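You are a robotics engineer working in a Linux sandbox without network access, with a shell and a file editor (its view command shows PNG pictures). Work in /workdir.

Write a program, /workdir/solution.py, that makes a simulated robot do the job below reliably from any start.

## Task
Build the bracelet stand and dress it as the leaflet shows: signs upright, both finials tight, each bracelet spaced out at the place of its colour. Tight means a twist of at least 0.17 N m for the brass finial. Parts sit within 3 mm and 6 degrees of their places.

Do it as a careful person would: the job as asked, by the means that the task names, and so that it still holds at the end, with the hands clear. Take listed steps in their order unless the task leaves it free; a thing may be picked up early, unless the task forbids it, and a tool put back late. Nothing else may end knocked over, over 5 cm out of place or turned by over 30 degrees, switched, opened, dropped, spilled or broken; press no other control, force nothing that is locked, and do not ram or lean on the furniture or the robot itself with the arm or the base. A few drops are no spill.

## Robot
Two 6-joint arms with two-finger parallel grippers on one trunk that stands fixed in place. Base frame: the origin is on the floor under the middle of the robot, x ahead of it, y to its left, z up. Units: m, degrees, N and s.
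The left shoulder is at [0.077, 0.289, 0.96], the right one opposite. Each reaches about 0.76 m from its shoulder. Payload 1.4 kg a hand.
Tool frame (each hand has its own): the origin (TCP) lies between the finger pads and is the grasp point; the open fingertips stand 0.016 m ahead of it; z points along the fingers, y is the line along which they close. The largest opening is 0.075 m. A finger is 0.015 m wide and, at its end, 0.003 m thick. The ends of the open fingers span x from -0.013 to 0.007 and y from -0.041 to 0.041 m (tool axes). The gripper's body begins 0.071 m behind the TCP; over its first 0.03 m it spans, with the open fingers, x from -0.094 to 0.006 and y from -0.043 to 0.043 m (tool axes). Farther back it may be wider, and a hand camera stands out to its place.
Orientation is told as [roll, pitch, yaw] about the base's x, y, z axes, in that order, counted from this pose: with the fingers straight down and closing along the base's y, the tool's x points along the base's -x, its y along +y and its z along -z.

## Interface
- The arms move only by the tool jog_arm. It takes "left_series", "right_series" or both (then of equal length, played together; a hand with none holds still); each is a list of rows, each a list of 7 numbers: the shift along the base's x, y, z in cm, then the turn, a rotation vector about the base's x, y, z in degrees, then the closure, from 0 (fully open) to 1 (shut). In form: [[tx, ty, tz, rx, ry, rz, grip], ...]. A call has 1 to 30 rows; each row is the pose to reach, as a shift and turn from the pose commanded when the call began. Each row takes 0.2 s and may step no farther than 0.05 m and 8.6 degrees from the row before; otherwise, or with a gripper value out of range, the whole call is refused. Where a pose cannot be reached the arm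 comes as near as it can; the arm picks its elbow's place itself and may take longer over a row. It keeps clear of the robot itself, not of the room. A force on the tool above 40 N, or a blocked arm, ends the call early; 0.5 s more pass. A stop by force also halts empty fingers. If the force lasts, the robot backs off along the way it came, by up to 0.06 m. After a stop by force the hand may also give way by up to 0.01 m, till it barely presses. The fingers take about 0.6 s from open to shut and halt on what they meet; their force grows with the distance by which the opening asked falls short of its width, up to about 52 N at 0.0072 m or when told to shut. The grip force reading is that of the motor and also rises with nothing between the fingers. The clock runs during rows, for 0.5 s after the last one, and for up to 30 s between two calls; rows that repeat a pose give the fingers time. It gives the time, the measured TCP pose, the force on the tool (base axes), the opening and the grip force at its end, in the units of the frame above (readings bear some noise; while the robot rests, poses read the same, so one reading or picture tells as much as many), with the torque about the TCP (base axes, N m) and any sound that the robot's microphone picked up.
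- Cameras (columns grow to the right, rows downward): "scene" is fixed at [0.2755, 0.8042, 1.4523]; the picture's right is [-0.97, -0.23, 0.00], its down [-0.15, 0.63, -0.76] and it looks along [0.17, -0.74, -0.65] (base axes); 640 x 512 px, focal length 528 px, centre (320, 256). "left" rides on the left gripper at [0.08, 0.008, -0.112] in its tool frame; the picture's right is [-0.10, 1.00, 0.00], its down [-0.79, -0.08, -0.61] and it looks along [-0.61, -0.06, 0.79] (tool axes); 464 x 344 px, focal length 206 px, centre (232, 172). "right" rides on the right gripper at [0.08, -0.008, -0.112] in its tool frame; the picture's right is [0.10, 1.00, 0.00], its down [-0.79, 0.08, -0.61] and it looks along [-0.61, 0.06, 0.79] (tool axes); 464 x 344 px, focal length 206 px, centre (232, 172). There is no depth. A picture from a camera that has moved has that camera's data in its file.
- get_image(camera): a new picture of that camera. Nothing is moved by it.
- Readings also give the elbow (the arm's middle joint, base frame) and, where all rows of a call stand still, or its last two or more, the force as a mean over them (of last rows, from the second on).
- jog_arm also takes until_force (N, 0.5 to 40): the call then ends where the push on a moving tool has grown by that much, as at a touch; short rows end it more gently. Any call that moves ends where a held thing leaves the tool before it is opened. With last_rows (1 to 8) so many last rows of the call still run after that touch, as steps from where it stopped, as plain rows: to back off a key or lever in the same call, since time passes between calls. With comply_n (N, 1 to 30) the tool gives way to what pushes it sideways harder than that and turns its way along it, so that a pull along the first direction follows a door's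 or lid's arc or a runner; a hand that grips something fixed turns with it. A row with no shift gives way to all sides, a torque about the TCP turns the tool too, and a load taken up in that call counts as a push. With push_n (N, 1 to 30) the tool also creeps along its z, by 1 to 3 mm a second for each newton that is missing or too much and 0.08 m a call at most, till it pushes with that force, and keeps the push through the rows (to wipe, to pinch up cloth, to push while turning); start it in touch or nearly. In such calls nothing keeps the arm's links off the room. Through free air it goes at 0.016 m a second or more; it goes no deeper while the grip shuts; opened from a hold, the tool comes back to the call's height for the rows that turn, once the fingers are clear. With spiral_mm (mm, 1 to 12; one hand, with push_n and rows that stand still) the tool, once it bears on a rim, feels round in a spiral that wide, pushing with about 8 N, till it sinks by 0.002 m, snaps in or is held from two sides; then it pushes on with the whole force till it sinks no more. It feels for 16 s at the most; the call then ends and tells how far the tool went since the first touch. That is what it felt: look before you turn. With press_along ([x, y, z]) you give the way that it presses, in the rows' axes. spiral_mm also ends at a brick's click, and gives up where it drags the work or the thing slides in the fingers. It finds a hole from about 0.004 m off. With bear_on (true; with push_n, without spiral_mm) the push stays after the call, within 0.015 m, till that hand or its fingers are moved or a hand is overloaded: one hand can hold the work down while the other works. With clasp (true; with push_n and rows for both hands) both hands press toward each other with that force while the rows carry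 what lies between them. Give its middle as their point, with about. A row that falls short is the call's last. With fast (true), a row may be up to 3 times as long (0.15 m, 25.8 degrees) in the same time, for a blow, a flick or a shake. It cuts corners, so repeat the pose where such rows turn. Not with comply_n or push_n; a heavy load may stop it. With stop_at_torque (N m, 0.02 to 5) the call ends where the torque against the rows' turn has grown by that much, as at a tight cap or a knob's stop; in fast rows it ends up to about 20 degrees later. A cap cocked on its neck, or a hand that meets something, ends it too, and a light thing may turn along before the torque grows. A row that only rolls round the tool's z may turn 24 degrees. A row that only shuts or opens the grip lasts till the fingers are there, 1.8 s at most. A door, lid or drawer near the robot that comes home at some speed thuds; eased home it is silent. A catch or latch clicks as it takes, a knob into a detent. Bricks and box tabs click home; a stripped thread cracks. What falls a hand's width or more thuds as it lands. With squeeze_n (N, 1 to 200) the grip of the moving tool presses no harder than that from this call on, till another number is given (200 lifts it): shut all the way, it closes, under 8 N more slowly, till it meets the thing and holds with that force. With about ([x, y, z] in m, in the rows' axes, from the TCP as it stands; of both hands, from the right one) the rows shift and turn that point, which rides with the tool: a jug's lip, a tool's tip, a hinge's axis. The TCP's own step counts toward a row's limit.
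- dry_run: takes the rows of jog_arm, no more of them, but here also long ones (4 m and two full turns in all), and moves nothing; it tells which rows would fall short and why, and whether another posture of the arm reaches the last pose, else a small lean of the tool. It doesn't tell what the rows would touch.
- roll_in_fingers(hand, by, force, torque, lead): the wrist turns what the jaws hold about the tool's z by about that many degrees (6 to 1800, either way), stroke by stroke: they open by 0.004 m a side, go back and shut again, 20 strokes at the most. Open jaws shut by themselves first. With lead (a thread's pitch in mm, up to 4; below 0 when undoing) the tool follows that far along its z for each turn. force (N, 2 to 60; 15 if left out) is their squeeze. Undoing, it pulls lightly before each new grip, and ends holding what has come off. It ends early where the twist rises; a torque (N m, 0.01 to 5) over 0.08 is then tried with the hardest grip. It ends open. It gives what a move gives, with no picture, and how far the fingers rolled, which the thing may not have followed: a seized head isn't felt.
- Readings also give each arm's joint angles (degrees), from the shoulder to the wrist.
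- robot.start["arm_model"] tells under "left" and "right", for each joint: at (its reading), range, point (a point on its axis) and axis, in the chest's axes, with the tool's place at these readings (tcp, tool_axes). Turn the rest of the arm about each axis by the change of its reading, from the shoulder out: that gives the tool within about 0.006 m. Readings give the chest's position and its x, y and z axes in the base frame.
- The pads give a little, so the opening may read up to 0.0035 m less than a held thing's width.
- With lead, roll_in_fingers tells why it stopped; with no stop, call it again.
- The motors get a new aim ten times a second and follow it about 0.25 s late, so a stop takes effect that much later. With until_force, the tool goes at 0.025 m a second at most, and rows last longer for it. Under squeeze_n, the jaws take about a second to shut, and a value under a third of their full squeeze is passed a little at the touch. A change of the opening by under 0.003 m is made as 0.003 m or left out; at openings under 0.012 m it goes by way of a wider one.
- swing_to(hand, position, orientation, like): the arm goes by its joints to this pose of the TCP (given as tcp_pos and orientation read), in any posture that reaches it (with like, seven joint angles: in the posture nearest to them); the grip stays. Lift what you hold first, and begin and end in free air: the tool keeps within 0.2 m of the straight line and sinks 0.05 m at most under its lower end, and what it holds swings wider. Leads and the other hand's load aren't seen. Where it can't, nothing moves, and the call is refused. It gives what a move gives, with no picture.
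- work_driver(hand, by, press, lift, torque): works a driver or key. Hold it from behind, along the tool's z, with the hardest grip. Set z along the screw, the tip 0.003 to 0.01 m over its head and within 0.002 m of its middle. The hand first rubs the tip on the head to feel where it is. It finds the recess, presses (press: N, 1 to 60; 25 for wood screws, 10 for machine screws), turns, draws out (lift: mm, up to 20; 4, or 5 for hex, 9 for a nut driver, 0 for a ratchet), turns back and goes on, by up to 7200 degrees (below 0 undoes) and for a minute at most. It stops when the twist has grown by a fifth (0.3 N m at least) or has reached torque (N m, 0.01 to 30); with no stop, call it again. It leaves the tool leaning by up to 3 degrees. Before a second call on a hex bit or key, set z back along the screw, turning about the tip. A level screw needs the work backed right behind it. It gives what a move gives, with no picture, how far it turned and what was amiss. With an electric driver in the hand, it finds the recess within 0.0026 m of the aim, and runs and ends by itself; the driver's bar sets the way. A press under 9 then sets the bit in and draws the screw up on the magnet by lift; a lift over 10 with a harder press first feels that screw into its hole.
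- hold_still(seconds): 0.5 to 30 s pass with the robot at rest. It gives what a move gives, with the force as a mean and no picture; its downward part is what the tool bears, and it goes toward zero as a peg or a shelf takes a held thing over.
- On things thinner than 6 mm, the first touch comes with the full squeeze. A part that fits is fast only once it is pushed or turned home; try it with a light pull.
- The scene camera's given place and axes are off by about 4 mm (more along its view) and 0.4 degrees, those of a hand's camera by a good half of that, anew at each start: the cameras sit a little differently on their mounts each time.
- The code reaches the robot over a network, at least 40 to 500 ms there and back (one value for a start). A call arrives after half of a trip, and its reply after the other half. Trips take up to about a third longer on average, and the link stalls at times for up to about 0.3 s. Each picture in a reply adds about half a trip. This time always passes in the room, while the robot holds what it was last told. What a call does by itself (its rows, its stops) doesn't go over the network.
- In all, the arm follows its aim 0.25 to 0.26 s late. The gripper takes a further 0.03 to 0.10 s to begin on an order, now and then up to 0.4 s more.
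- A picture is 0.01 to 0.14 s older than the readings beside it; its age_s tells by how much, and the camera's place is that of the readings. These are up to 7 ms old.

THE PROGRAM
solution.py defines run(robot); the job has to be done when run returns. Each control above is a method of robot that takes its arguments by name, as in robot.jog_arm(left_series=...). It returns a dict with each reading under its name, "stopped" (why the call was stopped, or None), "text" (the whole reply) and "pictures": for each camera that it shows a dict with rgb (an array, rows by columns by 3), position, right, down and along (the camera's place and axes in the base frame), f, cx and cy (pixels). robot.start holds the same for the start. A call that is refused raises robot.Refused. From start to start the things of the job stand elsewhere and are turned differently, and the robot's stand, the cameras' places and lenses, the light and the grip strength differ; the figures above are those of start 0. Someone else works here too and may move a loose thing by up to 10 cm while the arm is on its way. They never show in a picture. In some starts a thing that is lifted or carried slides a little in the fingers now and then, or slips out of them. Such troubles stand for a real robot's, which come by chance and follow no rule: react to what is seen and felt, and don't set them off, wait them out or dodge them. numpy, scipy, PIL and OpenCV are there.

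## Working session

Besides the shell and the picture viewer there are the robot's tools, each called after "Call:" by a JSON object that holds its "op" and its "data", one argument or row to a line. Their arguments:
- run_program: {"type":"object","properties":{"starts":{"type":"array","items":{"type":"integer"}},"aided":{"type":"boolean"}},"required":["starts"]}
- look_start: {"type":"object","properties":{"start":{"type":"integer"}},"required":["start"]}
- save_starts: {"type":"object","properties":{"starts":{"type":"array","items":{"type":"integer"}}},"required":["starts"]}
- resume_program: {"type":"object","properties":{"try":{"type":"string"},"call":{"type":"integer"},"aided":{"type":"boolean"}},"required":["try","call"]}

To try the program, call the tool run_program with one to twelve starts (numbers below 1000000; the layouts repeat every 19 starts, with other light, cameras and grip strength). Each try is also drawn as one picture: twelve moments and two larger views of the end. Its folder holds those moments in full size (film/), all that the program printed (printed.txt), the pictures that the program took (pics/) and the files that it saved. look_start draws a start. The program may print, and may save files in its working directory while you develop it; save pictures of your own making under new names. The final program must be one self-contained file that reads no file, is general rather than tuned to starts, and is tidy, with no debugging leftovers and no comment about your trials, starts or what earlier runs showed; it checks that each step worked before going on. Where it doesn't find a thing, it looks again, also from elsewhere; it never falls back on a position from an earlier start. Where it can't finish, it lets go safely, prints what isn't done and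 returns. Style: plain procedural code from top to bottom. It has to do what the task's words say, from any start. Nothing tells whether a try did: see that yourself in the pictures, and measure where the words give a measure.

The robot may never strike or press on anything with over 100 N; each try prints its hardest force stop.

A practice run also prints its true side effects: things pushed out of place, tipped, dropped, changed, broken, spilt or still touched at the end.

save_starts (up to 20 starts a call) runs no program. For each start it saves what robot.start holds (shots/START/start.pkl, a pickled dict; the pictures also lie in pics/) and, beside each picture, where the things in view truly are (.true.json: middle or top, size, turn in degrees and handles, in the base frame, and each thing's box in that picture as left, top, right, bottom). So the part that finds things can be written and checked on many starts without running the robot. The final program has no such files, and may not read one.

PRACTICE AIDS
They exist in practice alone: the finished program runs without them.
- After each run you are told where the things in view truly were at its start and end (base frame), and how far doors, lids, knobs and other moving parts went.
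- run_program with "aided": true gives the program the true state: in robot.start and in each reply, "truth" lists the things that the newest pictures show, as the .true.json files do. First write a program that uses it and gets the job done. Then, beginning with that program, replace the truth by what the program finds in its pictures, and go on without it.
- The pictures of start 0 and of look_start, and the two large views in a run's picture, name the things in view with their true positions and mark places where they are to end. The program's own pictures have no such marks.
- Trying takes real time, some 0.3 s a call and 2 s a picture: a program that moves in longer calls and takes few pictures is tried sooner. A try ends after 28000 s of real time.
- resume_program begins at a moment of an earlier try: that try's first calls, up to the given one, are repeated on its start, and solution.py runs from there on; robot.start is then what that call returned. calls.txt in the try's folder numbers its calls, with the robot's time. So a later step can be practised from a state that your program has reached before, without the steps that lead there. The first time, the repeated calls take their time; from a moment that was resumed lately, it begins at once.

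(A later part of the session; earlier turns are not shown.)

```bash
cd /workdir/dev; cat src/p6_move.py src/p7_look.py
```

```text
# ---------------------------------------------------------------- moving the arms

STIFFNESS = np.array([80, 80, 80, 10, 10, 10.0])
TOOL_FLIP = np.diag([-1.0, 1, -1])


def mishaps(robot):
    """The errors after which a step is tried again; a LookupError ends the job."""
    return RuntimeError, ValueError, robot.Refused


def note(reply):
    """Keep both arms' readings, and the way in which each joint last moved."""
    for hand, arm in ARMS.items():
        R = Rotation.from_euler("xyz", reply[hand + "_orientation"], degrees=True).as_matrix() @ TOOL_FLIP
        q = inverse(hand, pose(R, reply[hand + "_tcp_pos"]))
        step = q - arm.get("q", q)
        arm["way"] = np.where(np.abs(step) > 0.15, np.sign(step), arm.get("way", 0.0))
        arm["q"], arm["width"], arm["twist"] = q, reply[hand + "_width"], reply[hand + "_torque"][2]


def tool_of(hand):
    return true_tool(hand, ARMS[hand]["q"], ARMS[hand]["way"])


def swing(robot, hand, q):
    """Send the arm to a posture near by, which also makes its aim known again."""
    T, now = forward(hand, q), ARMS[hand]["q"]
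    angles = Rotation.from_matrix(T[:3, :3] @ TOOL_FLIP).as_euler("xyz", degrees=True)
    note(robot.swing_to(hand=hand, position=T[:3, 3].tolist(), orientation=angles.tolist(), like=np.insert(now, 2, 0).tolist()))
    ARMS[hand]["aim"] = np.array(q)


def play(robot, hand, aims, **options):
    """Give the motors these aims one after another, with rows in between where a step is too long."""
    arm, rows = ARMS[hand], []
    aims = np.clip(aims, JOINT_RANGE[:, 0] + 0.3, JOINT_RANGE[:, 1] - 0.3)
    for a, b in zip(np.vstack([arm["aim"], aims]), aims):
        length, angle = gap(forward(hand, a), forward(hand, b))
        rows += list(np.linspace(a, b, int(max(length / 0.04, angle / 7, np.abs(b - a).max() / 8)) + 2)[1:])
    for part in np.array_split(rows, (len(rows) + 29) // 30):
        start, tools = forward(hand, arm["aim"]), forward(hand, part)
        series = np.c_[100 * (tools[:, :3, 3] - start[:3, 3]), turn_of(tools @ inv(start)), np.full(len(part), arm["grip"])]
        reply = robot.jog_arm(**{hand + "_series": series.tolist()}, **options)
        note(reply)
        arm["aim"] = part[-1]
        if trouble := reply["stopped"] or [reply[key] for key in reply if "out of reach" in key]:
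            swing(robot, hand, arm["q"])
            raise RuntimeError(f"the {hand} arm was stopped: {trouble}")
    return reply


def lead(hand, q, way):
    """How far beyond a posture the aim has to lie for joints that move this way to get there against friction."""
    torque = weight_torque(hand, q)
    band = [0.55, 0.38, 0.46, 0.78, 0.84, 0.8] + np.abs(torque) * [0, 0.13, 0.11, 0.29, 0.6, 0]
    return way * band + [0, -0.2, 0.18, 0, 0, 0] + torque * [0, 0.003, 0.08, 0, 0.9, 0]


def bearing(hand, q, wrench, point):
    """How far beyond a posture the aim has to lie for the arm to bear with this force and torque on a point in the room."""
    force, lever = wrench[:3], point - true_tool(hand, q)[:3, 3]
    return np.degrees(jacobian(hand, q).T @ np.r_[force, wrench[3:] + np.cross(lever, force)] / STIFFNESS)


def follow(robot, hand, postures, extra=0.0):
    """Lead the joints through these postures, one a row, and let them rest at the last."""
    path, way, ways = np.vstack([ARMS[hand]["q"], postures]), np.zeros(6), []
    for k in range(1, len(path)):
        ahead = path[min(k + 1, len(path) - 1)] - path[k - 1]
        way = np.where(np.abs(ahead) > 0.06, np.sign(ahead), way)
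        ways.append(way)
    aims = path[1:] + lead(hand, path[1:], np.array(ways)) + extra
    return play(robot, hand, np.vstack([aims, aims[-1], aims[-1], aims[-1] - lead(hand, path[-1], way) + lead(hand, path[-1], 0)]))


def eased(length, angle, pace):
    """Fractions of a way, one a row, that start and end gently."""
    t = np.linspace(0, 1, int(max(length / pace, angle / (180 * pace))) + 4)[1:]
    return 6 * t ** 2 - 8 * t ** 3 + 3 * t ** 4


def glide(robot, hand, goal, pace=0.012):
    """Move the tool in a straight line to a pose."""
    start = tool_of(hand)
    way = np.sign(joints_for(hand, goal) - ARMS[hand]["q"])
    postures = joints_for(hand, blend(start, goal, eased(*gap(start, goal), pace)), way)
    if not np.isfinite(postures).all():
        raise RuntimeError(f"out of the {hand} arm's reach")
    follow(robot, hand, postures)


def travel(robot, hand, goal):
    """Move the arm to a posture by a free way; the narrower the way, the slower."""
    start = ARMS[hand]["q"]
    for wanted in (0.025, 0.012, 0.005):
        if corners := route(hand, start, goal, wanted):
            legs = [a + eased(np.abs(b - a).max() / 180, 0, 0.007 + 0.6 * wanted)[:, None] * (b - a) for a, b in zip([start] + corners, corners)]
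            return follow(robot, hand, np.vstack(legs))
    raise RuntimeError(f"no free way for the {hand} arm")


def grip(robot, hand, opening, squeeze=200):
    """Set the fingers to an opening; at 0 they close on what is between them."""
    ARMS[hand]["grip"] = float(np.clip(1 - opening / FULL_OPEN, 0, 1))
    play(robot, hand, [ARMS[hand]["aim"]] * 3, squeeze_n=squeeze)


def snap(robot, hand):
    """Take a picture with a hand's camera."""
    arm = ARMS[hand]
    picture = develop(robot.get_image(camera=hand)["pictures"][hand], hand, arm["mount"], arm["width"], arm["way"])
    if "cast" in arm:
        balance(picture, eye_of(picture), arm["cast"])
    return picture


# ---------------------------------------------------------------- looking round

# Tool poses of the left hand (mirrored for the right) from which the whole table is seen: x, y, z, heading, tilt, lean.
SURVEY = np.array([(0.25, 0.52, 1.0, 0, 2, 0), (0.25, 0.28, 1.0, 0, 2, 0), (0.25, 0.05, 1.0, 0, 4, 0), (0.42, 0.07, 1.03, 0, 22, 0),
                   (0.42, 0.32, 1.03, 0, 15, 0), (0.42, 0.55, 1.03, 0, 20, 0), (0.56, 0.42, 1.04, -15, 38, 0),
                   (0.52, 0.2, 1.03, -75, 25, -20), (0.4, 0.2, 1.03, -90, 25, -10), (0.3, 0.15, 1.03, -50, 20, 0),
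                   (0.36, 0.0, 1.03, 20, 25, 20), (0.3, 0.12, 1.06, 0, 35, 0), (0.45, 0.3, 1.03, 70, 10, 20)])
# For each kind that is searched for: the merit that a find needs, and the names of its things.
STOCK = {"leaflet": (0.1, ["leaflet"]), "bar": (0.4, ["bar 1", "bar 2"]), "tall post": (0.35, ["tall post"]),
         "red sign": (0.4, ["red sign"]), "tray": (0.3, ["tray 1", "tray 2"]), "collar": (0.45, ["collar 1", "collar 2"]),
         "finial": (0.5, ["finial 1", "finial 2"]), "bracelet": (0.42, [f"bracelet {k}" for k in range(8)])}
# Finds that aren't clear enough: their share of the needed merit, the kind, the way it lies and the pose.
LEADS = []
REST_POSE = (0.17, 0.52, 1.05, 55, 10, 0)
OUTLOOKS = np.array([downward(heading, tilt, lean) for heading in range(-135, 136, 15) for tilt in range(-15, 61, 15) for lean in (-25, 0, 25)])


def posture(hand, x, y, z, heading, tilt, lean):
    s = SIDE[hand]
    return inverse(hand, moved(downward(s * heading, tilt, s * lean), [x, s * y, z]))


def make_way(robot, hand):
    """Send the other arm to its resting place."""
    rest = posture(OTHER[hand], *REST_POSE)
    if np.abs(ARMS[OTHER[hand]]["q"] - rest).max() > 5:
        travel(robot, OTHER[hand], rest)


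def covers(*without):
    return [(thing["kind"], thing["pose"]) for name, thing in THINGS.items()
            if name not in without and thing["state"] not in ("held", "guessed")]


def look_at(robot, hand, point, distance, earlier=(), without=(), across=(0, 0, 0)):
    """A view of a point from about that far, across a given axis and from another side than the earlier views;
    None if there is no such place."""
    camera = camera_on(hand)
    sight = put(camera, [[0, -0.35 * distance, 0.94 * distance]])
    tools = moved(OUTLOOKS, point - put(OUTLOOKS, sight)[:, 0])
    q, eyes = joints_for(hand, tools), (tools @ camera)[:, :3, 3]
    sides = unit(eyes - point)
    cost = strain(q) + np.abs(q - ARMS[hand]["q"]).max(1) / 120 + 2 * (sides[:, 2] - 0.85) ** 2 + 12 * (sides @ across) ** 4
    for view in earlier:
        cost = cost + 3 * np.exp(-((sides - unit(view["eye"][:3, 3] - point)) ** 2).sum(1) / 0.25)
    unseen = [name for name, thing in THINGS.items() if name in without or thing["state"] == "guessed"]
    for k in np.argsort(cost)[:min(120, np.isfinite(cost).sum())]:
        line = np.linspace(eyes[k], point + 0.05 * sides[k], 20)
        if load_room(hand, q[k]) > 0.025 and room_round(line, 0.0, unseen) > 0.008:
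            make_way(robot, hand)
            travel(robot, hand, q[k])
            picture = snap(robot, hand)
            return view_of(picture, eye_of(picture), covers(*without))
    return None


def circle(robot, hand, point, distance, count, without=()):
    """Views of a point from several sides."""
    views = []
    for _ in range(count):
        views += filter(None, [look_at(robot, hand, point, distance, views, without)])
    return views


def nearer_hand(point):
    return "left" if point[1] > 0 else "right"


def survey(robot, hand, aside):
    """Picture the table from high up with one hand, that far aside from the usual poses, and learn its arm's errors.
    Gives the pictures and the base's pose."""
    make_way(robot, hand)
    grip(robot, hand, FULL_OPEN)
    pictures, postures = [], np.array([posture(hand, *place) for place in SURVEY + aside])
    postures = postures[np.isfinite(strain(postures))]
    for q in postures[::5]:
        travel(robot, hand, q)
        pictures.append(snap(robot, hand))
    fit_mount(hand, pictures)
    grip(robot, hand, 0.0)
    for q in postures[::-1]:
        travel(robot, hand, q)
        pictures.append(snap(robot, hand))
    base = rough_errors(hand, pictures)
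    if base is not None:
        pictures += [view["picture"] for view in circle(robot, hand, base[:3, 3], 0.41, 4)]
        base = first_calibration(hand, pictures)
    if base is None:
        raise RuntimeError(f"the {hand} camera didn't show the base clearly")
    return pictures, base


def enter(name, kind, T, views, rest="upright", state="loose"):
    THINGS[name] = {"kind": kind, "pose": T, "rest": rest, "state": state, "tried": [], "missed": []}
    for view in views:
        cover(view, kind, T)


def missing(kind):
    return [name for name in STOCK[kind][1] if name not in THINGS]


def accept(kind, found, views, extra=0.0):
    """Enter the clearest of these finds as things that were missing, and keep the doubtful ones as leads.
    Tells whether any was entered."""
    before, needed = missing(kind), STOCK[kind][0]
    for merit, rest, T in sorted(found, key=lambda entry: -entry[0]):
        if missing(kind) and merit > needed / 2 and is_vacant(kind, T):
            if merit >= needed + extra:
                enter(missing(kind)[0], kind, T, views, rest)
            else:
                LEADS.append((merit / needed, kind, rest, T))
    return missing(kind) != before


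def polish(kind, first, views):
    """Search once more about a find, with more views and mostly along its length. Gives the better of the two finds."""
    size, (_, rest, T) = 1000 * np.ptp(SHAPES[kind]["edges"][:, :2], axis=0), first
    spread, near = np.r_[3 + size ** 2 / 2500, 0, 0, 0, min(500 / size.max(), 15)], best_views(views, T, 16)
    for part in (1, 1, 0.4, 0.15):
        poses = scatter(T, part * spread, 250, pose(rot([0, 0, yaw_of(T)]), T[:3, 3]))
        T = poses[np.argmax(sum(likeness(kind, poses, near, 60)))]
    T, merit = settle_on(kind, T, best_views(views, T), [1.5, 1.5, 0.5, 0, 0, 1])
    return max(first, (merit, rest, T), key=lambda entry: entry[0] + sum(likeness(kind, entry[2][None], near))[0] / 2)


def gather(kind, views):
    if missing(kind):
        found = sorted(find(kind, views, ["upright"]), key=lambda entry: -entry[0])
        accept(kind, [polish(kind, entry, views) for entry in found[:2 * len(missing(kind)) + 1]], views)


def gather_bracelets(views):
    """Bracelets lie or stand on the table, or stand in the pockets of the trays."""
    if missing("bracelet"):
        accept("bracelet", find("bracelet", views, ["upright", "lying"], 12), views, 0.1)
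    gather("tray", views)
    pockets = [THINGS[name]["pose"] @ shift(x=x / 1000, z=0.03) for name in STOCK["tray"][1] if name in THINGS for x in POCKET_X]
    while missing("bracelet") and pockets:
        found = try_poses("bracelet", "upright", np.array(pockets), np.zeros(len(pockets)), views, len(pockets))
        if not accept("bracelet", found, views):
            break


def gather_signs(views):
    """The red sign is the easiest to see; the others stand in the rack's other slots."""
    gather("red sign", views)
    if "red sign" in THINGS and "rack" not in THINGS:
        red = THINGS["red sign"]["pose"]
        red = THINGS["red sign"]["pose"] = red @ spin(z=180 * (red[0, 0] < 0))
        slots = [red @ shift(x=0.04 * k) for k in range(-2, 3)]
        fits = {kind: [settle_on(kind, T, best_views(views, T), [1.5, 1.5, 0.5, 0, 0, 1]) for T in slots] for kind in ("cream sign", "black sign")}
        orders = [(i, j) for i in range(5) for j in range(5) if len({i, j, 2}) == 3 and np.ptp([i, j, 2]) == 2]
        i, j = max(orders, key=lambda order: fits["cream sign"][order[0]][1] + fits["black sign"][order[1]][1])
        enter("cream sign", "cream sign", fits["cream sign"][i][0], views)
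        enter("black sign", "black sign", fits["black sign"][j][0], views)
        enter("rack", "rack", slots[(i + j + 2) // 3] @ shift(z=-0.022), views, state="fixed")


def gather_posts(views):
    """The tall post is the easier to see; the short one stands next to it in the holder."""
    gather("tall post", views)
    if "tall post" in THINGS and "holder" not in THINGS:
        tall = THINGS["tall post"]["pose"]
        poses = np.array([tall @ spin(z=yaw) @ shift(y=0.06) for yaw in range(0, 360, 3)])
        T = poses[np.argmax(sum(likeness("short post", poses, best_views(views, tall @ shift(z=0.06), 12))))]
        THINGS["tall post"]["pose"] = T @ shift(y=-0.06)
        enter("short post", "short post", T, views)
        enter("holder", "holder", T @ shift(y=-0.03, z=0.009), views, state="fixed")


def gather_tall(views):
    gather("leaflet", views)
    gather_posts(views)
    gather("bar", views)
    if "leaflet" in THINGS and "holder" in THINGS:
        THINGS["unknown"]["kind"] = "low clutter"


def gather_all(views):
    gather_tall(views)
    gather_signs(views)
    gather_bracelets(views)
    gather("collar", views)
    gather("finial", views)
    for kind, rest in (("bracelet", "lying"), ("finial", "upright"), ("collar", "upright"), ("bracelet", "upright")):
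        if missing(kind):
            spots = odd_spots(views)[:60 // len(yaws_for(kind, rest)) + 6]
            accept(kind, [entry for spot in spots for entry in search(kind, views, [rest], spot, 0.045)], views, 0.05)
    gather("tray", views)


def follow_up(robot, views, kinds, visited, leniency):
    """Look from near by at the best leads, and then at the places where something unknown lies."""
    leads = [(middle_of(kind, T), kind, rest) for _, kind, rest, T in sorted(LEADS, key=lambda lead: -lead[0])]
    for places in (leads, [(spot, None, None) for spot in odd_spots(views)]):
        limit = len(visited) + 3
        for spot, kind, rest in places:
            fresh = all(np.linalg.norm(spot - other) > 0.03 for other in visited)
            if fresh and len(visited) < limit and any(map(missing, [kind] if kind else kinds)):
                visited.append(spot)
                near = circle(robot, nearer_hand(spot), spot, 0.24, 3) or circle(robot, nearer_hand(spot), spot, 0.4, 3)
                views += near
                dbg("follow", kind, rest, spot, len(near))
                if kind and near:
                    accept(kind, search(kind, views, [rest], spot, 0.03), views, -leniency)


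def take_stock(robot, views, gatherer, kinds):
    """Gather things of these kinds from the views, and take more views as long as any is missing."""
    visited = []
    for leniency in (0, 0, 0, 0.06, 0.12):
        LEADS.clear()
        gatherer(views)
        if not any(map(missing, kinds)):
            return
        follow_up(robot, views, kinds, [] if leniency else visited, leniency)
    gatherer(views)
    if unseen := [name for kind in kinds for name in missing(kind)]:
        raise RuntimeError("not found: " + ", ".join(unseen))


def start_afresh(pictures, base):
    """Forget all but the table and the base. Gives the pictures' views."""
    for name in list(THINGS)[1:]:
        del THINGS[name]
    THINGS["unknown"] = {"kind": "high clutter", "pose": shift(z=TABLE_Z), "state": "guessed"}
    views = [view_of(picture, eye_of(picture), covers()) for picture in pictures]
    if views:
        find_table(chart(views, (0.1, -0.8), (1.0, 0.8)))
        enter("base", "base", base, views)
    return views


def name_bracelets(views):
    """Give each bracelet the name of its colour."""
    rings = [THINGS.pop(name) for name in STOCK["bracelet"][1]]
    shares = [hues_of(ring["pose"], views) for ring in rings]
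    for k, colour in zip(*linear_sum_assignment([list(share.values()) for share in shares], maximize=True)):
        THINGS[list(shares[k])[colour] + " bracelet"] = rings[k]


def agreed(base):
    if base is None:
        raise RuntimeError("the pictures don't agree on where the base is")
    return base


def look_round(robot, aside):
    """Learn the arms' errors and where everything is: first from high up, then from nearer."""
    start_afresh([], None)
    (left, seen_left), (right, seen_right) = survey(robot, "left", aside), survey(robot, "right", aside)
    base = blend(seen_left, seen_right, [0.5])[0]
    for hand, seen in zip(SIDE, (seen_left, seen_right)):
        ARMS[hand]["errors"][1, :2] += 1000 * (base - seen)[:2, 3]
    base = agreed(calibrate(left + right, base, (("base", 7), ("base", 4))))
    views = start_afresh(left + right, base)
    take_stock(robot, views, gather_tall, ["leaflet", "bar", "tall post"])
    for hand in ("right", "left"):
        spots = [[TABLE[0, 0] + x, SIDE[hand] * y, TABLE_Z] for x, y in ((0.1, 0.2), (0.1, 0.33), (0.1, 0.46), (0.36, 0.45), (0.42, 0.27))]
        views += circle(robot, hand, base[:3, 3], 0.23, 6, ["base"]) + [look_at(robot, hand, np.array(spot), 0.27) for spot in spots]
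    pictures = [view["picture"] for view in views if view]
    views = start_afresh(pictures, agreed(calibrate(pictures, base)))
    take_stock(robot, views, gather_all, STOCK)
    del THINGS["unknown"]
    name_bracelets(views)
    for thing in THINGS.values():
        if thing["kind"] in HANDLING:
            set_down(thing)


def get_bearings(robot):
    """Look round, and again from other places if that doesn't show everything."""
    for aside in np.array([[0, 0, 0, 0, 0, 0], [-0.015, -0.03, 0, -8, 2, 5], [-0.01, 0.03, 0.01, 8, 0, -5]]):
        try:
            return look_round(robot, aside)
        except mishaps(robot) as trouble:
            print(trouble)
        for hand in SIDE:
            make_way(robot, hand)
    raise LookupError("the things on the table can't be made out")
```

```bash
cd /workdir/dev; cat src/p8_plan.py
```

```text
# ---------------------------------------------------------------- choosing grasps

PAD = np.array([[-0.002, 0, 0.007]])
UP = np.array([0.0, 0.0, 1.0])
TILTS = range(-30, 51, 10)


def pinches(frame, x, low, tilts, width, cost=0.0):
    """Grasps from above in a frame of the thing, with the pads at x and the fingertips down to that height (mm)."""
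    grasps = []
    for tilt in tilts:
        tool = downward(0, tilt)
        place = [x / 1000 - put(tool, PAD)[0, 0], 0, low / 1000 - put(tool, FINGER_POINTS[:24, :3])[:, 2].min()]
        grasps.append((frame @ moved(tool, place), width / 1000, cost + 0.3 * (tilt / 50) ** 2))
    return grasps


def from_lying(x, low, width):
    """Grasps of a lying thing, at that place along it, with which it can also be held upright."""
    return pinches(spin(y=-90), x, low, (-35, -30), width, 0.3) + pinches(spin(y=90), -x, low, (45, 50), width, 0.3)


def along_lying(x, low, width):
    """Grasps of a lying thing by which it can be shifted or tipped."""
    return [grasp for end in (-1, 1) for grasp in pinches(spin(y=-90 * end), x * end, low, (-20, 0, 20, 35), width)]


# For each kind: the grasps (tool pose on the thing, width, cost) by which it is fitted, those by which it is only shifted,
# the turns that leave it alike, and the squeeze (N).
HANDLING = {
    **{sign: (pinches(spin(), 0, 4, TILTS, 54) + pinches(spin(), 0, 11, TILTS, 54, 0.3) + from_lying(15, -1.3, 54),
              along_lying(0, -1.3, 54) + [grasp for yaw in (90, -90) for grasp in pinches(spin(y=90) @ spin(z=yaw), 0, -1.3, (0, 25, 45), 54)],
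              turns(2, 180), 200) for sign in SLOT_Y},
    **{post: (pinches(spin(), 0, shaft - 18, TILTS, 20) + from_lying(shaft - 14, -8, 20),
              along_lying(0.6 * shaft, -8, 20), turns(2, 90), 200) for post, shaft in SHAFT.items()},
    "collar": (pinches(spin(), 0, -3.3, TILTS, 40) + pinches(spin(), -12, -3.3, (45, 50), 40),
               pinches(spin(y=-90), 0, 0, TILTS, 40) + pinches(spin(y=90), 0, 0, TILTS, 40), turns(2, 90), 200),
    "bar": (pinches(spin(), 0, -6, TILTS, 46),
            [grasp for roll in range(-40, 121, 20) for x in (-70, -34, 34, 70)
             for grasp in pinches(spin(x=roll), x, -10, (0, 25, 45), 44, abs(x) / 30)], turns(2, 180), 200),
    "finial": (pinches(spin(), 0, -9, TILTS, 24) + from_lying(2, -9, 24),
               along_lying(1, -9, 24) + pinches(spin(y=180), 0, -5, (-35, -20, 0, 20, 35, 50), 24), turns(2, 15), 200),
    "bracelet": (pinches(spin(), 0, -8, TILTS, 65) + pinches(spin(y=90), 0, -8.3, (-40, -35, -30, 0, 20, 35, 45, 50), 65),
                 [grasp for yaw in (90, -90) for grasp in pinches(shift(z=0.0305) @ spin(z=yaw), 0, -7, (-20, 0, 20), 19.5, 1)]
                 + [grasp for y in (-0.031, 0.031) for grasp in pinches(shift(y=y) @ spin(y=90), 0, -4, (-30, -15, 0, 20, 40), 6, 1)],
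                 np.vstack([turns(0, 15), spin(z=180) @ turns(0, 15)]), 20),
}
# The ways in which a kind is put down on the table, if not just upright, and how unsteady each is.
PARKED = {"bracelet": {"lying": 0, "upright": 1}, "finial": {"upright": 0, "lying": 1},
          **dict.fromkeys(SHAFT, {"lying": 0, "standing": 0.5}), **dict.fromkeys(SLOT_Y, {"lying": 0})}
HOLDERS = ["rack", "holder", "tray 1", "tray 2"]
LIFT = 0.04 * UP


def grasps_of(name, fitting=False):
    """The grasps of a thing by (hand, number); all, or only those by which it is fitted. Those that were tried cost more."""
    grasps = sum(HANDLING[THINGS[name]["kind"]][:2 - fitting], [])
    return {(hand, g): (hold, width, price + THINGS[name]["tried"].count((hand, g)) / 2)
            for hand in SIDE for g, (hold, width, price) in enumerate(grasps)}


def line(poses, step, count):
    """For each pose, poses along a straight way that begins there."""
    return moved(poses[..., None, :, :], np.linspace(0, 1, count)[:, None] * np.asarray(step)[..., None, :])


def stations(name, P, grasps, out=LIFT, spare=0.02, close=HOLDERS, give=0.0):
    """Those of the grasps by which a thing can be held at a pose and moved free by the shift out, and with which the hand
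    can come or go with the fingers open by the spare width. To press, the arm is aimed lower by its give.
    Gives for each its cost, the thing's pose, the empty hand's shift and the grasp."""
    thing, alike, best = THINGS[name], HANDLING[THINGS[name]["kind"]][2], {}
    close, count = [name, "table", *close], int(np.linalg.norm(out) / 0.02) + 2
    THINGS[name] = {**thing, "pose": P, "state": "loose"}
    for (hand, g), (hold, width, price) in grasps.items():
        poses, opening = P @ alike, min(width + spare, FULL_OPEN)
        T = poses @ hold
        poses = poses[np.isfinite(strain(joints_for(hand, T))) & (T[:, 2, 2] < -0.2) & on_table(put(T, PAD)[:, 0], 0.012)]
        if len(poses):
            poses = poses[arm_room(hand, joints_for(hand, poses @ hold), opening, (), close) > 0.003]
        if len(poses) and give:
            poses = poses[arm_room(hand, joints_for(hand, moved(poses @ hold, -give * UP)), width, ["table", *THINGS]) > 0.003]
        if not len(poses):
            continue
        T = poses @ hold
        backs = 0.07 * np.stack([-T[:, :3, 2], unit(UP - T[:, :3, 2]), np.broadcast_to(UP, (len(T), 3))], 1)
        carried, empty = joints_for(hand, line(T, out, count)), joints_for(hand, line(T[:, None], backs, 5))
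        costs = strain(carried).max(-1)[:, None] + 0.3 * strain(empty).max(-1) + price
        k, b = np.unravel_index(np.argsort(costs, None)[:min(12, np.isfinite(costs).sum())], costs.shape)
        room = np.minimum(arm_room(hand, carried[k], width, [name], close).min(-1), arm_room(hand, empty[k, b], opening, (), close).min(-1))
        totals = costs[k, b] + np.maximum(0.02 - room, 0) * 60
        if (room > 0.003).any():
            pick = np.argmin(np.where(room > 0.003, totals, np.inf))
            best[hand, g] = (totals[pick], poses[k[pick]], backs[k[pick], b[pick]], (hold, width, price))
    THINGS[name] = thing
    return best


def supports(name):
    """The holders, and whatever a thing lies on or against."""
    others = [other for other in THINGS if other != name]
    touches = lambda other: thing_room(THINGS[name]["kind"], THINGS[name]["pose"], ["table", *set(THINGS) - {other}]) < 0.003
    return HOLDERS + list(filter(touches, others))


def picks_of(name, grasps):
    """The stations at which a thing can be picked up where it is."""
    return stations(name, THINGS[name]["pose"], grasps, close=supports(name))


def stations_later(name, P, grasps, rows):
    """The stations at a pose once the whole stand is built where these plan rows end."""
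    base = THINGS["base"]
    THINGS["base"] = {**base, "kind": "stand", "pose": on_plan(rows[-1])}
    found = stations(name, P, grasps)
    THINGS["base"] = base
    return found


def cheapest(first, second):
    """The (hand, grasp) that serves best at two stations, and its cost."""
    return min([(key, first[key][0] + second[key][0]) for key in first if key in second], key=lambda entry: entry[1], default=(None, np.inf))


def usable(found):
    return {key: station[3] for key, station in found.items()}


def free_spots(name, keep_clear):
    """Poses on the table with much room round a thing, within easy reach and off the plan rows that the base will pass.
    Gives the way it lies and the pose, roughly the best first."""
    kind, spots = THINGS[name]["kind"], []
    x, y = np.meshgrid(np.arange(TABLE[0, 0] + 0.03, 0.62, 0.025), np.arange(-0.6, 0.61, 0.025))
    places = np.c_[x.ravel(), y.ravel(), np.full(x.size, TABLE_Z)]
    reach = np.hypot(places[:, 0] - shoulder("left")[0], np.abs(places[:, 1]) - shoulder("left")[1])
    for rest, unsteady in PARKED.get(kind, {"upright": 0}).items():
        resting, period = RESTS[kind][rest]
        resting = moved(resting, middle_of(kind, resting) * [-1, -1, 0] - 0.0025 * ((kind, rest) == ("bracelet", "upright")) * UP)
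        for yaw in np.arange(0, max(period, 90), 15):
            poses = moved(spin(z=yaw) @ resting, places)
            points = put(poses, SHAPES[kind]["edges"][:40, :3])
            room = np.minimum(room_round(points, 0.0, [name, "table"]), sweep_room(keep_clear, points.reshape(-1, 3)).reshape(len(poses), -1).min(1))
            costs = 100 * (0.04 - room) + 10 * np.abs(reach - 0.37) + 2 * np.linalg.norm(places - THINGS[name]["pose"][:3, 3], axis=1)
            free = (room > 0.012) & on_table(points, 0.02 + 0.04 * unsteady).all(1) & (reach > 0.22)
            spots += zip((costs + unsteady + 0.5 * np.log(RANDOM.random(len(costs))))[free], [rest] * free.sum(), poses[free])
    return [spot[1:] for spot in sorted(spots, key=lambda spot: spot[0])]


def askew(kind, P, limit):
    """Poses from which a thing drops into about this one: just above the table, and tipped by up to that many degrees."""
    axes = [axis for axis in P[:3, :3].T if abs(axis[2]) < 0.5]
    poses = [turned(P, part * limit * axis, middle_of(kind, P)) for part in (0.5, -0.5, 1, -1) for axis in axes]
    poses = [moved(T, (TABLE_Z + RANDOM.uniform(0.004, 0.014) - put(T, SHAPES[kind]["edges"][:, :3])[:, 2].min()) * UP) for T in poses]
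    return [T for T in poses if middle_of(kind, T)[2] < middle_of(kind, P)[2] + 0.04]


def plan_parking(name, picks, wanted, keep_clear):
    """A spot where a thing can be put with one of the grasps that pick it up, and be taken with one of the wanted ones.
    If need be it is let go askew, or only brought to lie in another way. Gives the (hand, grasp), the station
    at that spot and the way it then lies, which is None if it has to drop into it."""
    thing, spots = THINGS[name], free_spots(name, keep_clear)
    for limit, final, count in ((0, True, 200), (34, True, 100), (34, False, 60), (90, False, 60)):
        plans = []
        for k, (rest, P) in enumerate([spot for spot in spots if final or thing["state"] == "held" or spot[0] != thing["rest"]][:count]):
            takes = stations_later(name, P, usable(wanted), keep_clear) if final else {}
            for T in [] if final and not takes else askew(thing["kind"], P, limit) if limit else [P]:
                if puts := stations(name, T, usable(picks)):
                    key, cost = cheapest(picks, puts)
                    cost += k / 40 + gap(T, P)[1] / 20 + (cheapest(takes, wanted)[1] if final else 0)
                    plans.append((cost, key, puts[key], None if limit else rest))
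                    break
            if len(plans) == 5:
                break
        if plans:
            return min(plans, key=lambda plan: plan[0])[1:]
    raise RuntimeError("no spot to put the " + name)


# ---------------------------------------------------------------- the stand as the leaflet shows it

SOCKET_DEPTH, SLOT_DEPTH = 22, 22
# A bracelet hangs this much below the middle of its bar.
SAG = 0.0073 * UP
POSTS = list(SOCKET_X)
# Bracelets in the leaflet's order: the post whose bar they hang on, and how far to the left of it (mm).
BRACELETS = {"yellow": ("short post", -45), "teal": ("short post", 45), "purple": ("short post", -90), "orange": ("short post", 90),
             "white": ("tall post", -45), "red": ("tall post", 45), "blue": ("tall post", -90), "green": ("tall post", 90)}


def leaflet_steps():
    """The leaflet's steps, one for each part: the kind or name that is fitted, the kind that takes it, its pose on the base,
    how deep it goes in or on, and the shift (in the base's axes) that takes it well off."""
    top = {post: SHAFT[post] - SOCKET_DEPTH for post in POSTS}
    rows = [(sign, "base", [SLOT_X, SLOT_Y[sign], 27 - SLOT_DEPTH], 0, SLOT_DEPTH, 12 * UP) for sign in ("black sign", "red sign", "cream sign")]
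    rows += [(post, "base", [SOCKET_X[post], 0, -SOCKET_DEPTH], 0, SOCKET_DEPTH, 12 * UP) for post in POSTS[::-1]]
    rows += [("collar", post, [SOCKET_X[post], 0, 4.5], 0, top[post], (TENON + STUD + 10) * UP) for post in POSTS[::-1]]
    rows += [("bar", post, [SOCKET_X[post], 0, top[post] + HUB / 2], 90, TENON, (STUD + 10) * UP) for post in POSTS]
    rows += [("finial", "bar", [SOCKET_X[post], 0, top[post] + HUB + 11], 0, TENON + STUD - HUB, 10 * UP) for post in POSTS]
    rows += [(colour + " bracelet", "bar", [SOCKET_X[post], y, top[post] + HUB / 2 - 1000 * SAG[2]], 90, 0, (np.sign(y) * 150 - y) * AXES[1])
             for colour, (post, y) in BRACELETS.items()]
    posts = lambda mate, x: None if mate == "base" else POSTS[list(SOCKET_X.values()).index(x)]
    return [{"part": part, "family": part.split()[-1], "mate": mate, "post": posts(mate, place[0]), "place": moved(spin(z=yaw), np.array(place) / 1000),
             "depth": depth / 1000, "out": (depth * UP + clear) / 1000, "by": None, "done": False, "turns": 0.0, "resisted": 0} for part, mate, place, yaw, depth, clear in rows]
```

```bash
cd /workdir/dev; cat src/p9_carry.py
```

```text
# ---------------------------------------------------------------- picking up and carrying

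DOWNWARD = np.array([0.0, 0, -1, 0, 0, 0])
# The ways in which a thing may slide and turn between the pads (mm and degrees; z is down).
SLIDES = np.array([[x, 0, z, 0, turn, 0] for x in range(-9, 10, 3) for z in range(-4, 19, 2) for turn in (-32, -22, -14, -8, -4, 0, 4, 8, 14, 22, 32)])


def holding():
    return next((hand for hand, arm in ARMS.items() if arm["held"]), None)


def held_pose(hand):
    return tool_of(hand) @ ARMS[hand]["hold"]


def carry(robot, hand, P, pace=0.012):
    glide(robot, hand, P @ inv(ARMS[hand]["hold"]), pace)


def press(robot, hand, poses, wrenches, point=(0, 0, 0)):
    """Lead the held thing through poses while a point of it bears with these forces and torques."""
    postures = joints_for(hand, poses @ inv(ARMS[hand]["hold"]))
    if not np.isfinite(postures).all():
        raise RuntimeError(f"out of the {hand} arm's reach")
    follow(robot, hand, postures, np.array([bearing(hand, q, wrench, put(P, [point])[0]) for q, wrench, P in zip(postures, wrenches, poses)]))


def relax(robot, hand):
    """Stop pressing."""
    q = ARMS[hand]["q"]
    play(robot, hand, np.linspace(ARMS[hand]["aim"], q + lead(hand, q, 0), 4)[1:])


def sink(robot, hand, P, force):
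    """Lead the held thing straight down to a pose and press it there. Gives how high (m) above that it stays."""
    start = held_pose(hand)
    parts = np.r_[eased(gap(start, P)[0], 0, 0.006), 1, 1]
    press(robot, hand, blend(start, P, parts), force * np.clip(3 * parts - 2, 0.3, 1)[:, None] * DOWNWARD)
    dbg("sunk", off(held_pose(hand), P))
    return (held_pose(hand) - P)[2, 3]


def view_with_load(hand, picture, *without):
    """The view of a picture just taken, in which what the hand holds covers its part."""
    held = ARMS[hand]["held"]
    load = [(THINGS[held]["kind"], held_pose(hand))] if held and held not in without else []
    return view_of(picture, eye_of(picture), covers(*without) + load)


def glance(robot, hand, *without):
    return view_with_load(hand, snap(robot, hand), *without)


def see_hold(hand, picture):
    """Check how the held thing sits in the fingers, and note it if it has slid, which is mostly downward."""
    if has_lost(hand):
        raise RuntimeError("it has left the fingers")
    arm, views, down = ARMS[hand], [view_of(picture, camera_on(hand))], -tool_of(hand)[2, :3]
    kind, hold, pad = THINGS[arm["held"]]["kind"], arm["hold"], pose(rot([0, np.degrees(np.arctan2(down[0], down[2])), 0]), PAD[0])
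    costs = np.array([0.025, 0, 0.004, 0, 0.006 + 0.006 * (0.03 / SHAPES[kind]["radius"]) ** 2, 0])
    likely = np.argsort(np.abs(SLIDES) @ costs - sum(likeness(kind, pad @ nudge(SLIDES) @ inv(pad) @ hold, views, 60)))
    guesses = pad @ nudge(np.vstack([np.arange(0, 17, 4)[:, None] * np.eye(6)[2], SLIDES[likely[:4]]])) @ inv(pad) @ hold
    fits = np.array([hold] + [refine(kind, T, views, [1, 0.3, 2.5, 0.4, 1.5, 1], 4, pad)[0] for T in guesses])
    slides = inv(pad) @ fits @ inv(hold) @ pad
    slides = np.c_[1000 * slides[:, :3, 3], turn_of(slides)]
    merits = [closeness(kind, T, views) for T in fits] - np.abs(slides) @ costs - np.minimum(np.arange(len(fits)), 2) * 0.07
    best = np.argmax(merits)
    dbg("hold", slides[best], merits[best], merits[0], arm["width"])
    arm["hold"] = fits[best]
    if slides[best, 2] > 4 or abs(slides[best, 4]) > 6:
        arm["grasp"] = (inv(arm["hold"]), *arm["grasp"][1:])


def misses_at(name, T):
    """How often a thing was sought in vain at about this pose."""
    return sum(np.linalg.norm(place - middle_of(THINGS[name]["kind"], T)) < 0.012 for place in THINGS[name]["missed"])


def give_up_place(name):
    """Count a thing as lost from where it was taken to be."""
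    thing = THINGS[name]
    thing["state"] = "guessed"
    thing["missed"].append(middle_of(thing["kind"], thing["pose"]))


def take(robot, name, key, station, out=LIFT):
    """Pick a thing up. Tells whether that worked; if not, the thing counts as lost."""
    hand, (_, P, back, (G, width, _)) = key[0], station
    thing, arm, opening = THINGS[name], ARMS[hand], min(width + 0.02, FULL_OPEN)
    thing["tried"].append(key)
    dbg("take", name, key, P[:3, 3], "tool z", (P @ G)[:3, 2])
    make_way(robot, hand)
    grip(robot, hand, opening)
    travel(robot, hand, joints_for(hand, moved(P @ G, back)))
    for part in (0.4, 0.0):
        seen, merit = track(thing["kind"], P, [glance(robot, hand, name)], [2.5, 2.5, 0.7, 0.3, 0.3, 3])
        dbg("seen", off(seen, P), merit)
        if merit < 0.18 - 0.08 * misses_at(name, P):
            break
        P = seen
        glide(robot, hand, moved(P @ G, part * back - 0.0007 * UP))
    else:
        if thing["rest"] != "upright" and (high := (tool_of(hand) - P @ G)[2, 3]) > 0.0005:
            glide(robot, hand, moved(P @ G, -(0.002 + high) * UP), 0.004)
        dbg("at", err(hand, P @ G))
        grip(robot, hand, 0.0, HANDLING[thing["kind"]][3])
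        dbg("width", arm["width"], width)
        if abs(arm["width"] - width) < min(0.004, 0.6 * width):
            hold = pose(inv(G)[:3, :3], np.where([1, 0, 1], (inv(tool_of(hand)) @ P)[:3, 3], inv(G)[:3, 3]))
            arm["held"], arm["hold"], arm["grasp"], thing["state"] = name, hold, station[3], "held"
            glide(robot, hand, moved(tool_of(hand), out))
            see_hold(hand, snap(robot, hand))
            return True
        grip(robot, hand, opening)
    give_up_place(name)
    glide(robot, hand, moved(P @ G, back))
    return False


def relocate(name, P, state):
    """Note the new pose of a thing, and of the parts that ride on it."""
    for rider in riders(name):
        THINGS[rider]["pose"] = P @ inv(THINGS[name]["pose"]) @ THINGS[rider]["pose"]
    THINGS[name].update(pose=P, state=state)


def let_go(robot, hand, P, back, spare, state):
    """Open the fingers on a thing that is at this pose, and draw them back."""
    arm = ARMS[hand]
    relax(robot, hand)
    relocate(arm["held"], P, state)
    arm["held"] = None
    grip(robot, hand, arm["width"] + spare)
    glide(robot, hand, moved(tool_of(hand), back))


def hook_for(name, way):
    """Where shut fingertips go to push a thing this way: into it if it lies open, else behind it."""
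    thing = THINGS[name]
    points, middle = put(thing["pose"], SHAPES[thing["kind"]]["edges"][:, :3]), middle_of(thing["kind"], thing["pose"])
    ahead = {("collar", "upright"): -0.003, ("bracelet", "lying"): 0.012}.get((thing["kind"], thing["rest"]), ((points - middle) @ way).min() - 0.014)
    place = middle + ahead * way
    return np.r_[place[:2], floor_at(place[None])]


def plan_push(name, step):
    """For each hand that can push a thing by a step: the cost, the hand and the tool's way down, along and up."""
    tools = np.array([downward(heading, tilt) @ spin(z=roll) for heading in range(-120, 121, 15)
                      for tilt in (-30, -15, 0, 15, 30, 45, 52, 58) for roll in (-105, -90, -45, 0, 45, 90, 105)])
    tips = put(tools, np.vstack([FINGER_POINTS[:6, :3], FINGER_POINTS[:6, :3] * [1, -1, 1]]))
    tools = moved(tools, np.c_[-tips.mean(1)[:, :2], 0.002 - tips[..., 2].min(1)])
    pull, along, plans = step + 0.012 * unit(step), [name, *riders(name)], []
    close = ["table", *set(supports(name)[len(HOLDERS):]) - set(along)]
    ways = moved(tools[:, None], hook_for(name, unit(step)) + np.array([LIFT, LIFT / 2, 0 * step, pull / 2, pull, pull + LIFT]))
    for hand in SIDE:
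        q = joints_for(hand, ways)
        costs = strain(q).max(1)
        for k in np.argsort(costs)[:min(60, np.isfinite(costs).sum())]:
            room = min(arm_room(hand, q[k, :3], 0.0, [name], close).min(), arm_room(hand, q[k, 3:], 0.0, along, close).min())
            if room > 0.004 and arm_room(hand, q[k, 2], 0.0) > -0.004:
                plans.append((costs[k] + 60 * max(0.015 - room, 0), hand, ways[k]))
                break
    return plans


def push(robot, name, hand, tools, step):
    """Push a thing along the tool's way. Tells whether it was there to be pushed; either way it has to be looked for."""
    thing = THINGS[name]
    dbg("push", name, hand, thing["pose"][:2, 3], step, tools[0][:3, 2])
    make_way(robot, hand)
    grip(robot, hand, 0.0)
    travel(robot, hand, joints_for(hand, tools[0]))
    seen, merit = track(thing["kind"], thing["pose"], [glance(robot, hand, name)], [2.5, 2.5, 0.7, 0.3, 0.3, 3])
    dbg("seen", off(seen, thing["pose"]), merit)
    thing["state"] = "guessed"
    if merit > 0.18:
        for T, lower in zip(tools[[1, 2, 4, 5]], (0, 0.004, 0.005, 0)):
            glide(robot, hand, moved(T, (seen - thing["pose"])[:3, 3] * [1, 1, 0] - lower * UP), 0.006)
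            dbg("pushing", err(hand, T))
        relocate(name, moved(thing["pose"], step), "guessed")
    return merit > 0.18


def is_clear_way(name, step):
    """Whether a thing can slide by a step without running into another or off the table."""
    points = put(line(THINGS[name]["pose"], step, 8), SHAPES[THINGS[name]["kind"]]["edges"][:300, :3])
    room = room_round(points, 0.0, [name, "table", *riders(name)])
    return room.min() >= min(room[0] - 0.003, 0.006) and on_table(points[-1], 0.015).all()


def plan_rake(name, keep_clear):
    """The hand, the tool's way and the step by which a thing is pushed to where it can be picked up."""
    thing, plans = THINGS[name], []
    outline = put(thing["pose"], SHAPES[thing["kind"]]["edges"][:60, :3])
    for step in [length * way for length in (0.05, 0.08, 0.13) for way in turns(2, 15)[:, :3, 0]]:
        floor = hook_for(name, unit(step))[2]
        if is_clear_way(name, step) and floor < outline[:, 2].max() - 0.003:
            aside = sweep_room(keep_clear, outline + step).min() > 0.01
            picks = stations_later(name, moved(thing["pose"], step), grasps_of(name), keep_clear) if aside else {}
            if picks or thing["rest"] == "leaning" or floor > TABLE_Z:
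                later = min([pick[0] for pick in picks.values()], default=5) + RANDOM.random()
                plans += [(cost + later, hand, tools, step) for cost, hand, tools in plan_push(name, step)]
    if not plans:
        give_up_place(name)
        raise RuntimeError("the " + name + " is out of reach")
    return min(plans, key=lambda plan: plan[0])[1:]


def rake(robot, name, keep_clear):
    """Push a thing that no grasp can take to a better place."""
    if push(robot, name, *plan_rake(name, keep_clear)):
        THINGS[name]["rest"] = None


def park(robot, name, wanted, keep_clear):
    """Put a thing elsewhere on the table, so that one of the wanted grasps can take it."""
    holder = holding()
    picks = {(holder, 0): (0, None, None, ARMS[holder]["grasp"])} if holder else picks_of(name, grasps_of(name))
    if not picks:
        return rake(robot, name, keep_clear)
    (hand, g), (_, P, back, _), rest = plan_parking(name, picks, wanted, keep_clear)
    dbg("park", name, hand, g, rest, P[:2, 3])
    if holder or take(robot, name, (hand, g), picks[hand, g]):
        travel(robot, hand, joints_for(hand, moved(P, LIFT) @ inv(ARMS[hand]["hold"])))
        see_hold(hand, snap(robot, hand))
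        carry(robot, hand, moved(P, -0.003 * UP), 0.006)
        dbg("down", off(held_pose(hand), P))
        THINGS[name]["rest"] = rest
        let_go(robot, hand, moved(P, (held_pose(hand) - P)[:3, 3] * [1, 1, 0]), back, 0.02, "loose" if rest else "guessed")


# ---------------------------------------------------------------- finding lost things

# The merit of a find at which the search for a thing ends.
SURELY = 0.48


def caught(name, views):
    """The likeliest pose of a thing that has dropped straight into a slot or onto a post, or that hangs somewhere on a bar."""
    kind, start = THINGS[name]["kind"], THINGS[name]["pose"]
    poses = line(start, min(TABLE_Z - put(start, SHAPES[kind]["edges"][:, :3])[:, 2].min(), 0) * UP, 60)
    for bar in [THINGS[other]["pose"] for other in built() if THINGS[other]["kind"] == "bar" and kind == "bracelet"]:
        hanging = line(moved(bar @ shift(x=-0.122), -SAG), 0.244 * bar[:3, 0], 123)
        poses = np.vstack([poses, hanging[is_vacant(kind, hanging)]])
    T = poses[np.argmax(sum(likeness(kind, poses, best_views(views, start, 8))))]
    T, merit = settle_on(kind, T, best_views(views, T), [3] * 6)
    return merit, "caught", T


def could_lie(name, rest, T):
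    """Whether a thing could be at a pose: over the table and, if it leans, touching something that it isn't sunk into."""
    kind = THINGS[name]["kind"]
    room = thing_room(kind, T, [name, "tray 1", "tray 2"]) if rest == "leaning" else 0.0
    borne = room < 0.006 or thing_room(kind, T, [name]) < 0.006
    sunk = min(room, put(T, SHAPES[kind]["edges"][:, :3])[:, 2].min() - TABLE_Z) < -0.005
    return on_table(middle_of(kind, T), -0.01) and borne and not sunk


def close_views(robot, name, T, count):
    kind = THINGS[name]["kind"]
    return circle(robot, nearer_hand(middle_of(kind, T)), middle_of(kind, T), 0.19 + 0.5 * SHAPES[kind]["radius"], count)


def inspect(robot, name, rest, T, views):
    """Look at a possible find from near by. Gives its merit, the way it lies and its pose."""
    kind = THINGS[name]["kind"]
    centre = middle_of(kind, T)
    views += close_views(robot, name, T, 3)
    near = best_views(views, pose(p=centre))
    fits = search(kind, near, RESTS[kind], centre, 0.02)
    if kind != "base":
        starts = [T] + [fit[2] for fit in sorted(fits, key=lambda fit: -fit[0])[:2]]
        fits += [(merit, "leaning", T) for T, merit in [fit_freely(kind, T, near) for T in starts]]
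    if rest == "caught":
        fits.append(caught(name, near))
    dbg("   fits", *[f"{fit[1]} {fit[0]:.2f}" for fit in sorted(fits, key=lambda fit: -fit[0])[:4]])
    fits = [fit for fit in fits if could_lie(name, *fit[1:])]
    merit, rest, T = max(fits, key=lambda fit: fit[0] + 0.06 * (fit[1] in RESTS[kind]), default=(0, rest, T))
    if kind == "bracelet":
        hues = hues_of(T, near)
        merit -= max(hues.values()) - hues[name.split()[0]]
    if kind in SLOT_Y and rest in ("lying", "leaning"):
        T = print_up(T, near)
    return merit - 0.06 * misses_at(name, T), rest, T


def overlook(robot):
    """Views of the whole table from high up."""
    views = []
    for hand in SIDE:
        make_way(robot, hand)
        for place in SURVEY:
            if load_room(hand, posture(hand, *place)) > 0.02:
                travel(robot, hand, posture(hand, *place))
                views.append(glance(robot, hand))
    return views


def find_again(robot, name):
    """Look for a lost thing: where it last lay, then round that place, then all over the table."""
    thing, kind = THINGS[name], THINGS[name]["kind"]
    centre, finds = np.r_[middle_of(kind, thing["pose"])[:2], TABLE_Z + 0.02], []
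    if views := close_views(robot, name, thing["pose"], 3 * bool(thing["rest"])):
        T, merit = track(kind, thing["pose"], views, [3, 3, 0.7, 0.3, 0.3, 4], trust=0.02)
        dbg("stayed", name, off(T, thing["pose"]), merit)
        if merit > 0.4 + 0.25 * (kind == "base") - 0.15 * (gap(T, thing["pose"])[0] < 0.003) + 0.08 * max(misses_at(name, T) - 1, 0):
            return relocate(name, T, "loose")
    views += circle(robot, nearer_hand(centre), centre, 0.32, 3)
    for stage in ("near", "everywhere", "odd spots"):
        if stage == "near":
            found = search(kind, views, RESTS[kind], centre, 0.13) + ([caught(name, views)] if views and kind != "base" else [])
        elif stage == "everywhere":
            views += overlook(robot)
            found = find(kind, views, RESTS[kind]) + search(kind, views, RESTS[kind], THINGS["base"]["pose"][:3, 3], 0.14)
        else:
            found = [(0.3, "leaning", moved(spin(), spot)) for spot in odd_spots(views)[:4]]
        fresh = lambda T: all(np.linalg.norm(middle_of(kind, T) - middle_of(kind, find[2])) > 0.025 for find in finds)
        budget = len(finds) + 3
        for merit, rest, T in sorted(found, key=lambda entry: -entry[0]):
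            if merit > 0.2 and fresh(T) and on_table(middle_of(kind, T), -0.01) and len(finds) < budget and max([find[0] for find in finds], default=0) < SURELY:
                finds.append(inspect(robot, name, rest, T, views))
                dbg("candidate", name, merit, rest, middle_of(kind, T), "->", *finds[-1][:2], middle_of(kind, finds[-1][2]))
        if max([find[0] for find in finds], default=0) >= SURELY:
            break
    merit, rest, T = max(finds, key=lambda find: find[0], default=(0, None, None))
    if merit < 0.33:
        raise LookupError("the " + name + " is nowhere to be seen")
    thing["rest"] = rest
    relocate(name, T, "loose")
    dbg("FOUND", name)


def is_all_known():
    return all(thing["state"] != "guessed" for thing in THINGS.values())


def has_lost(hand):
    return ARMS[hand]["width"] < 0.0012


def recover(robot, searching=True):
    """Note a thing that has left the fingers, let go of what is gripped but not carried, and look for all that is lost."""
    for hand, arm in ARMS.items():
        if arm["held"] == "base":
            let_go(robot, hand, on_plan(plan_of(held_pose(hand))), LIFT, 0.014, "guessed")
        elif arm["held"] and has_lost(hand):
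            dbg("LOST", arm["held"], held_pose(hand)[:3, 3])
            THINGS[arm["held"]].update(pose=held_pose(hand), rest=None, state="guessed")
            arm["held"] = None
        elif not arm["held"] and arm["grip"] == 1 and arm["width"] > 0.005:
            grip(robot, hand, arm["width"] + 0.016)
    for name in [name for name, thing in THINGS.items() if thing["state"] == "guessed" and searching]:
        find_again(robot, name)
```

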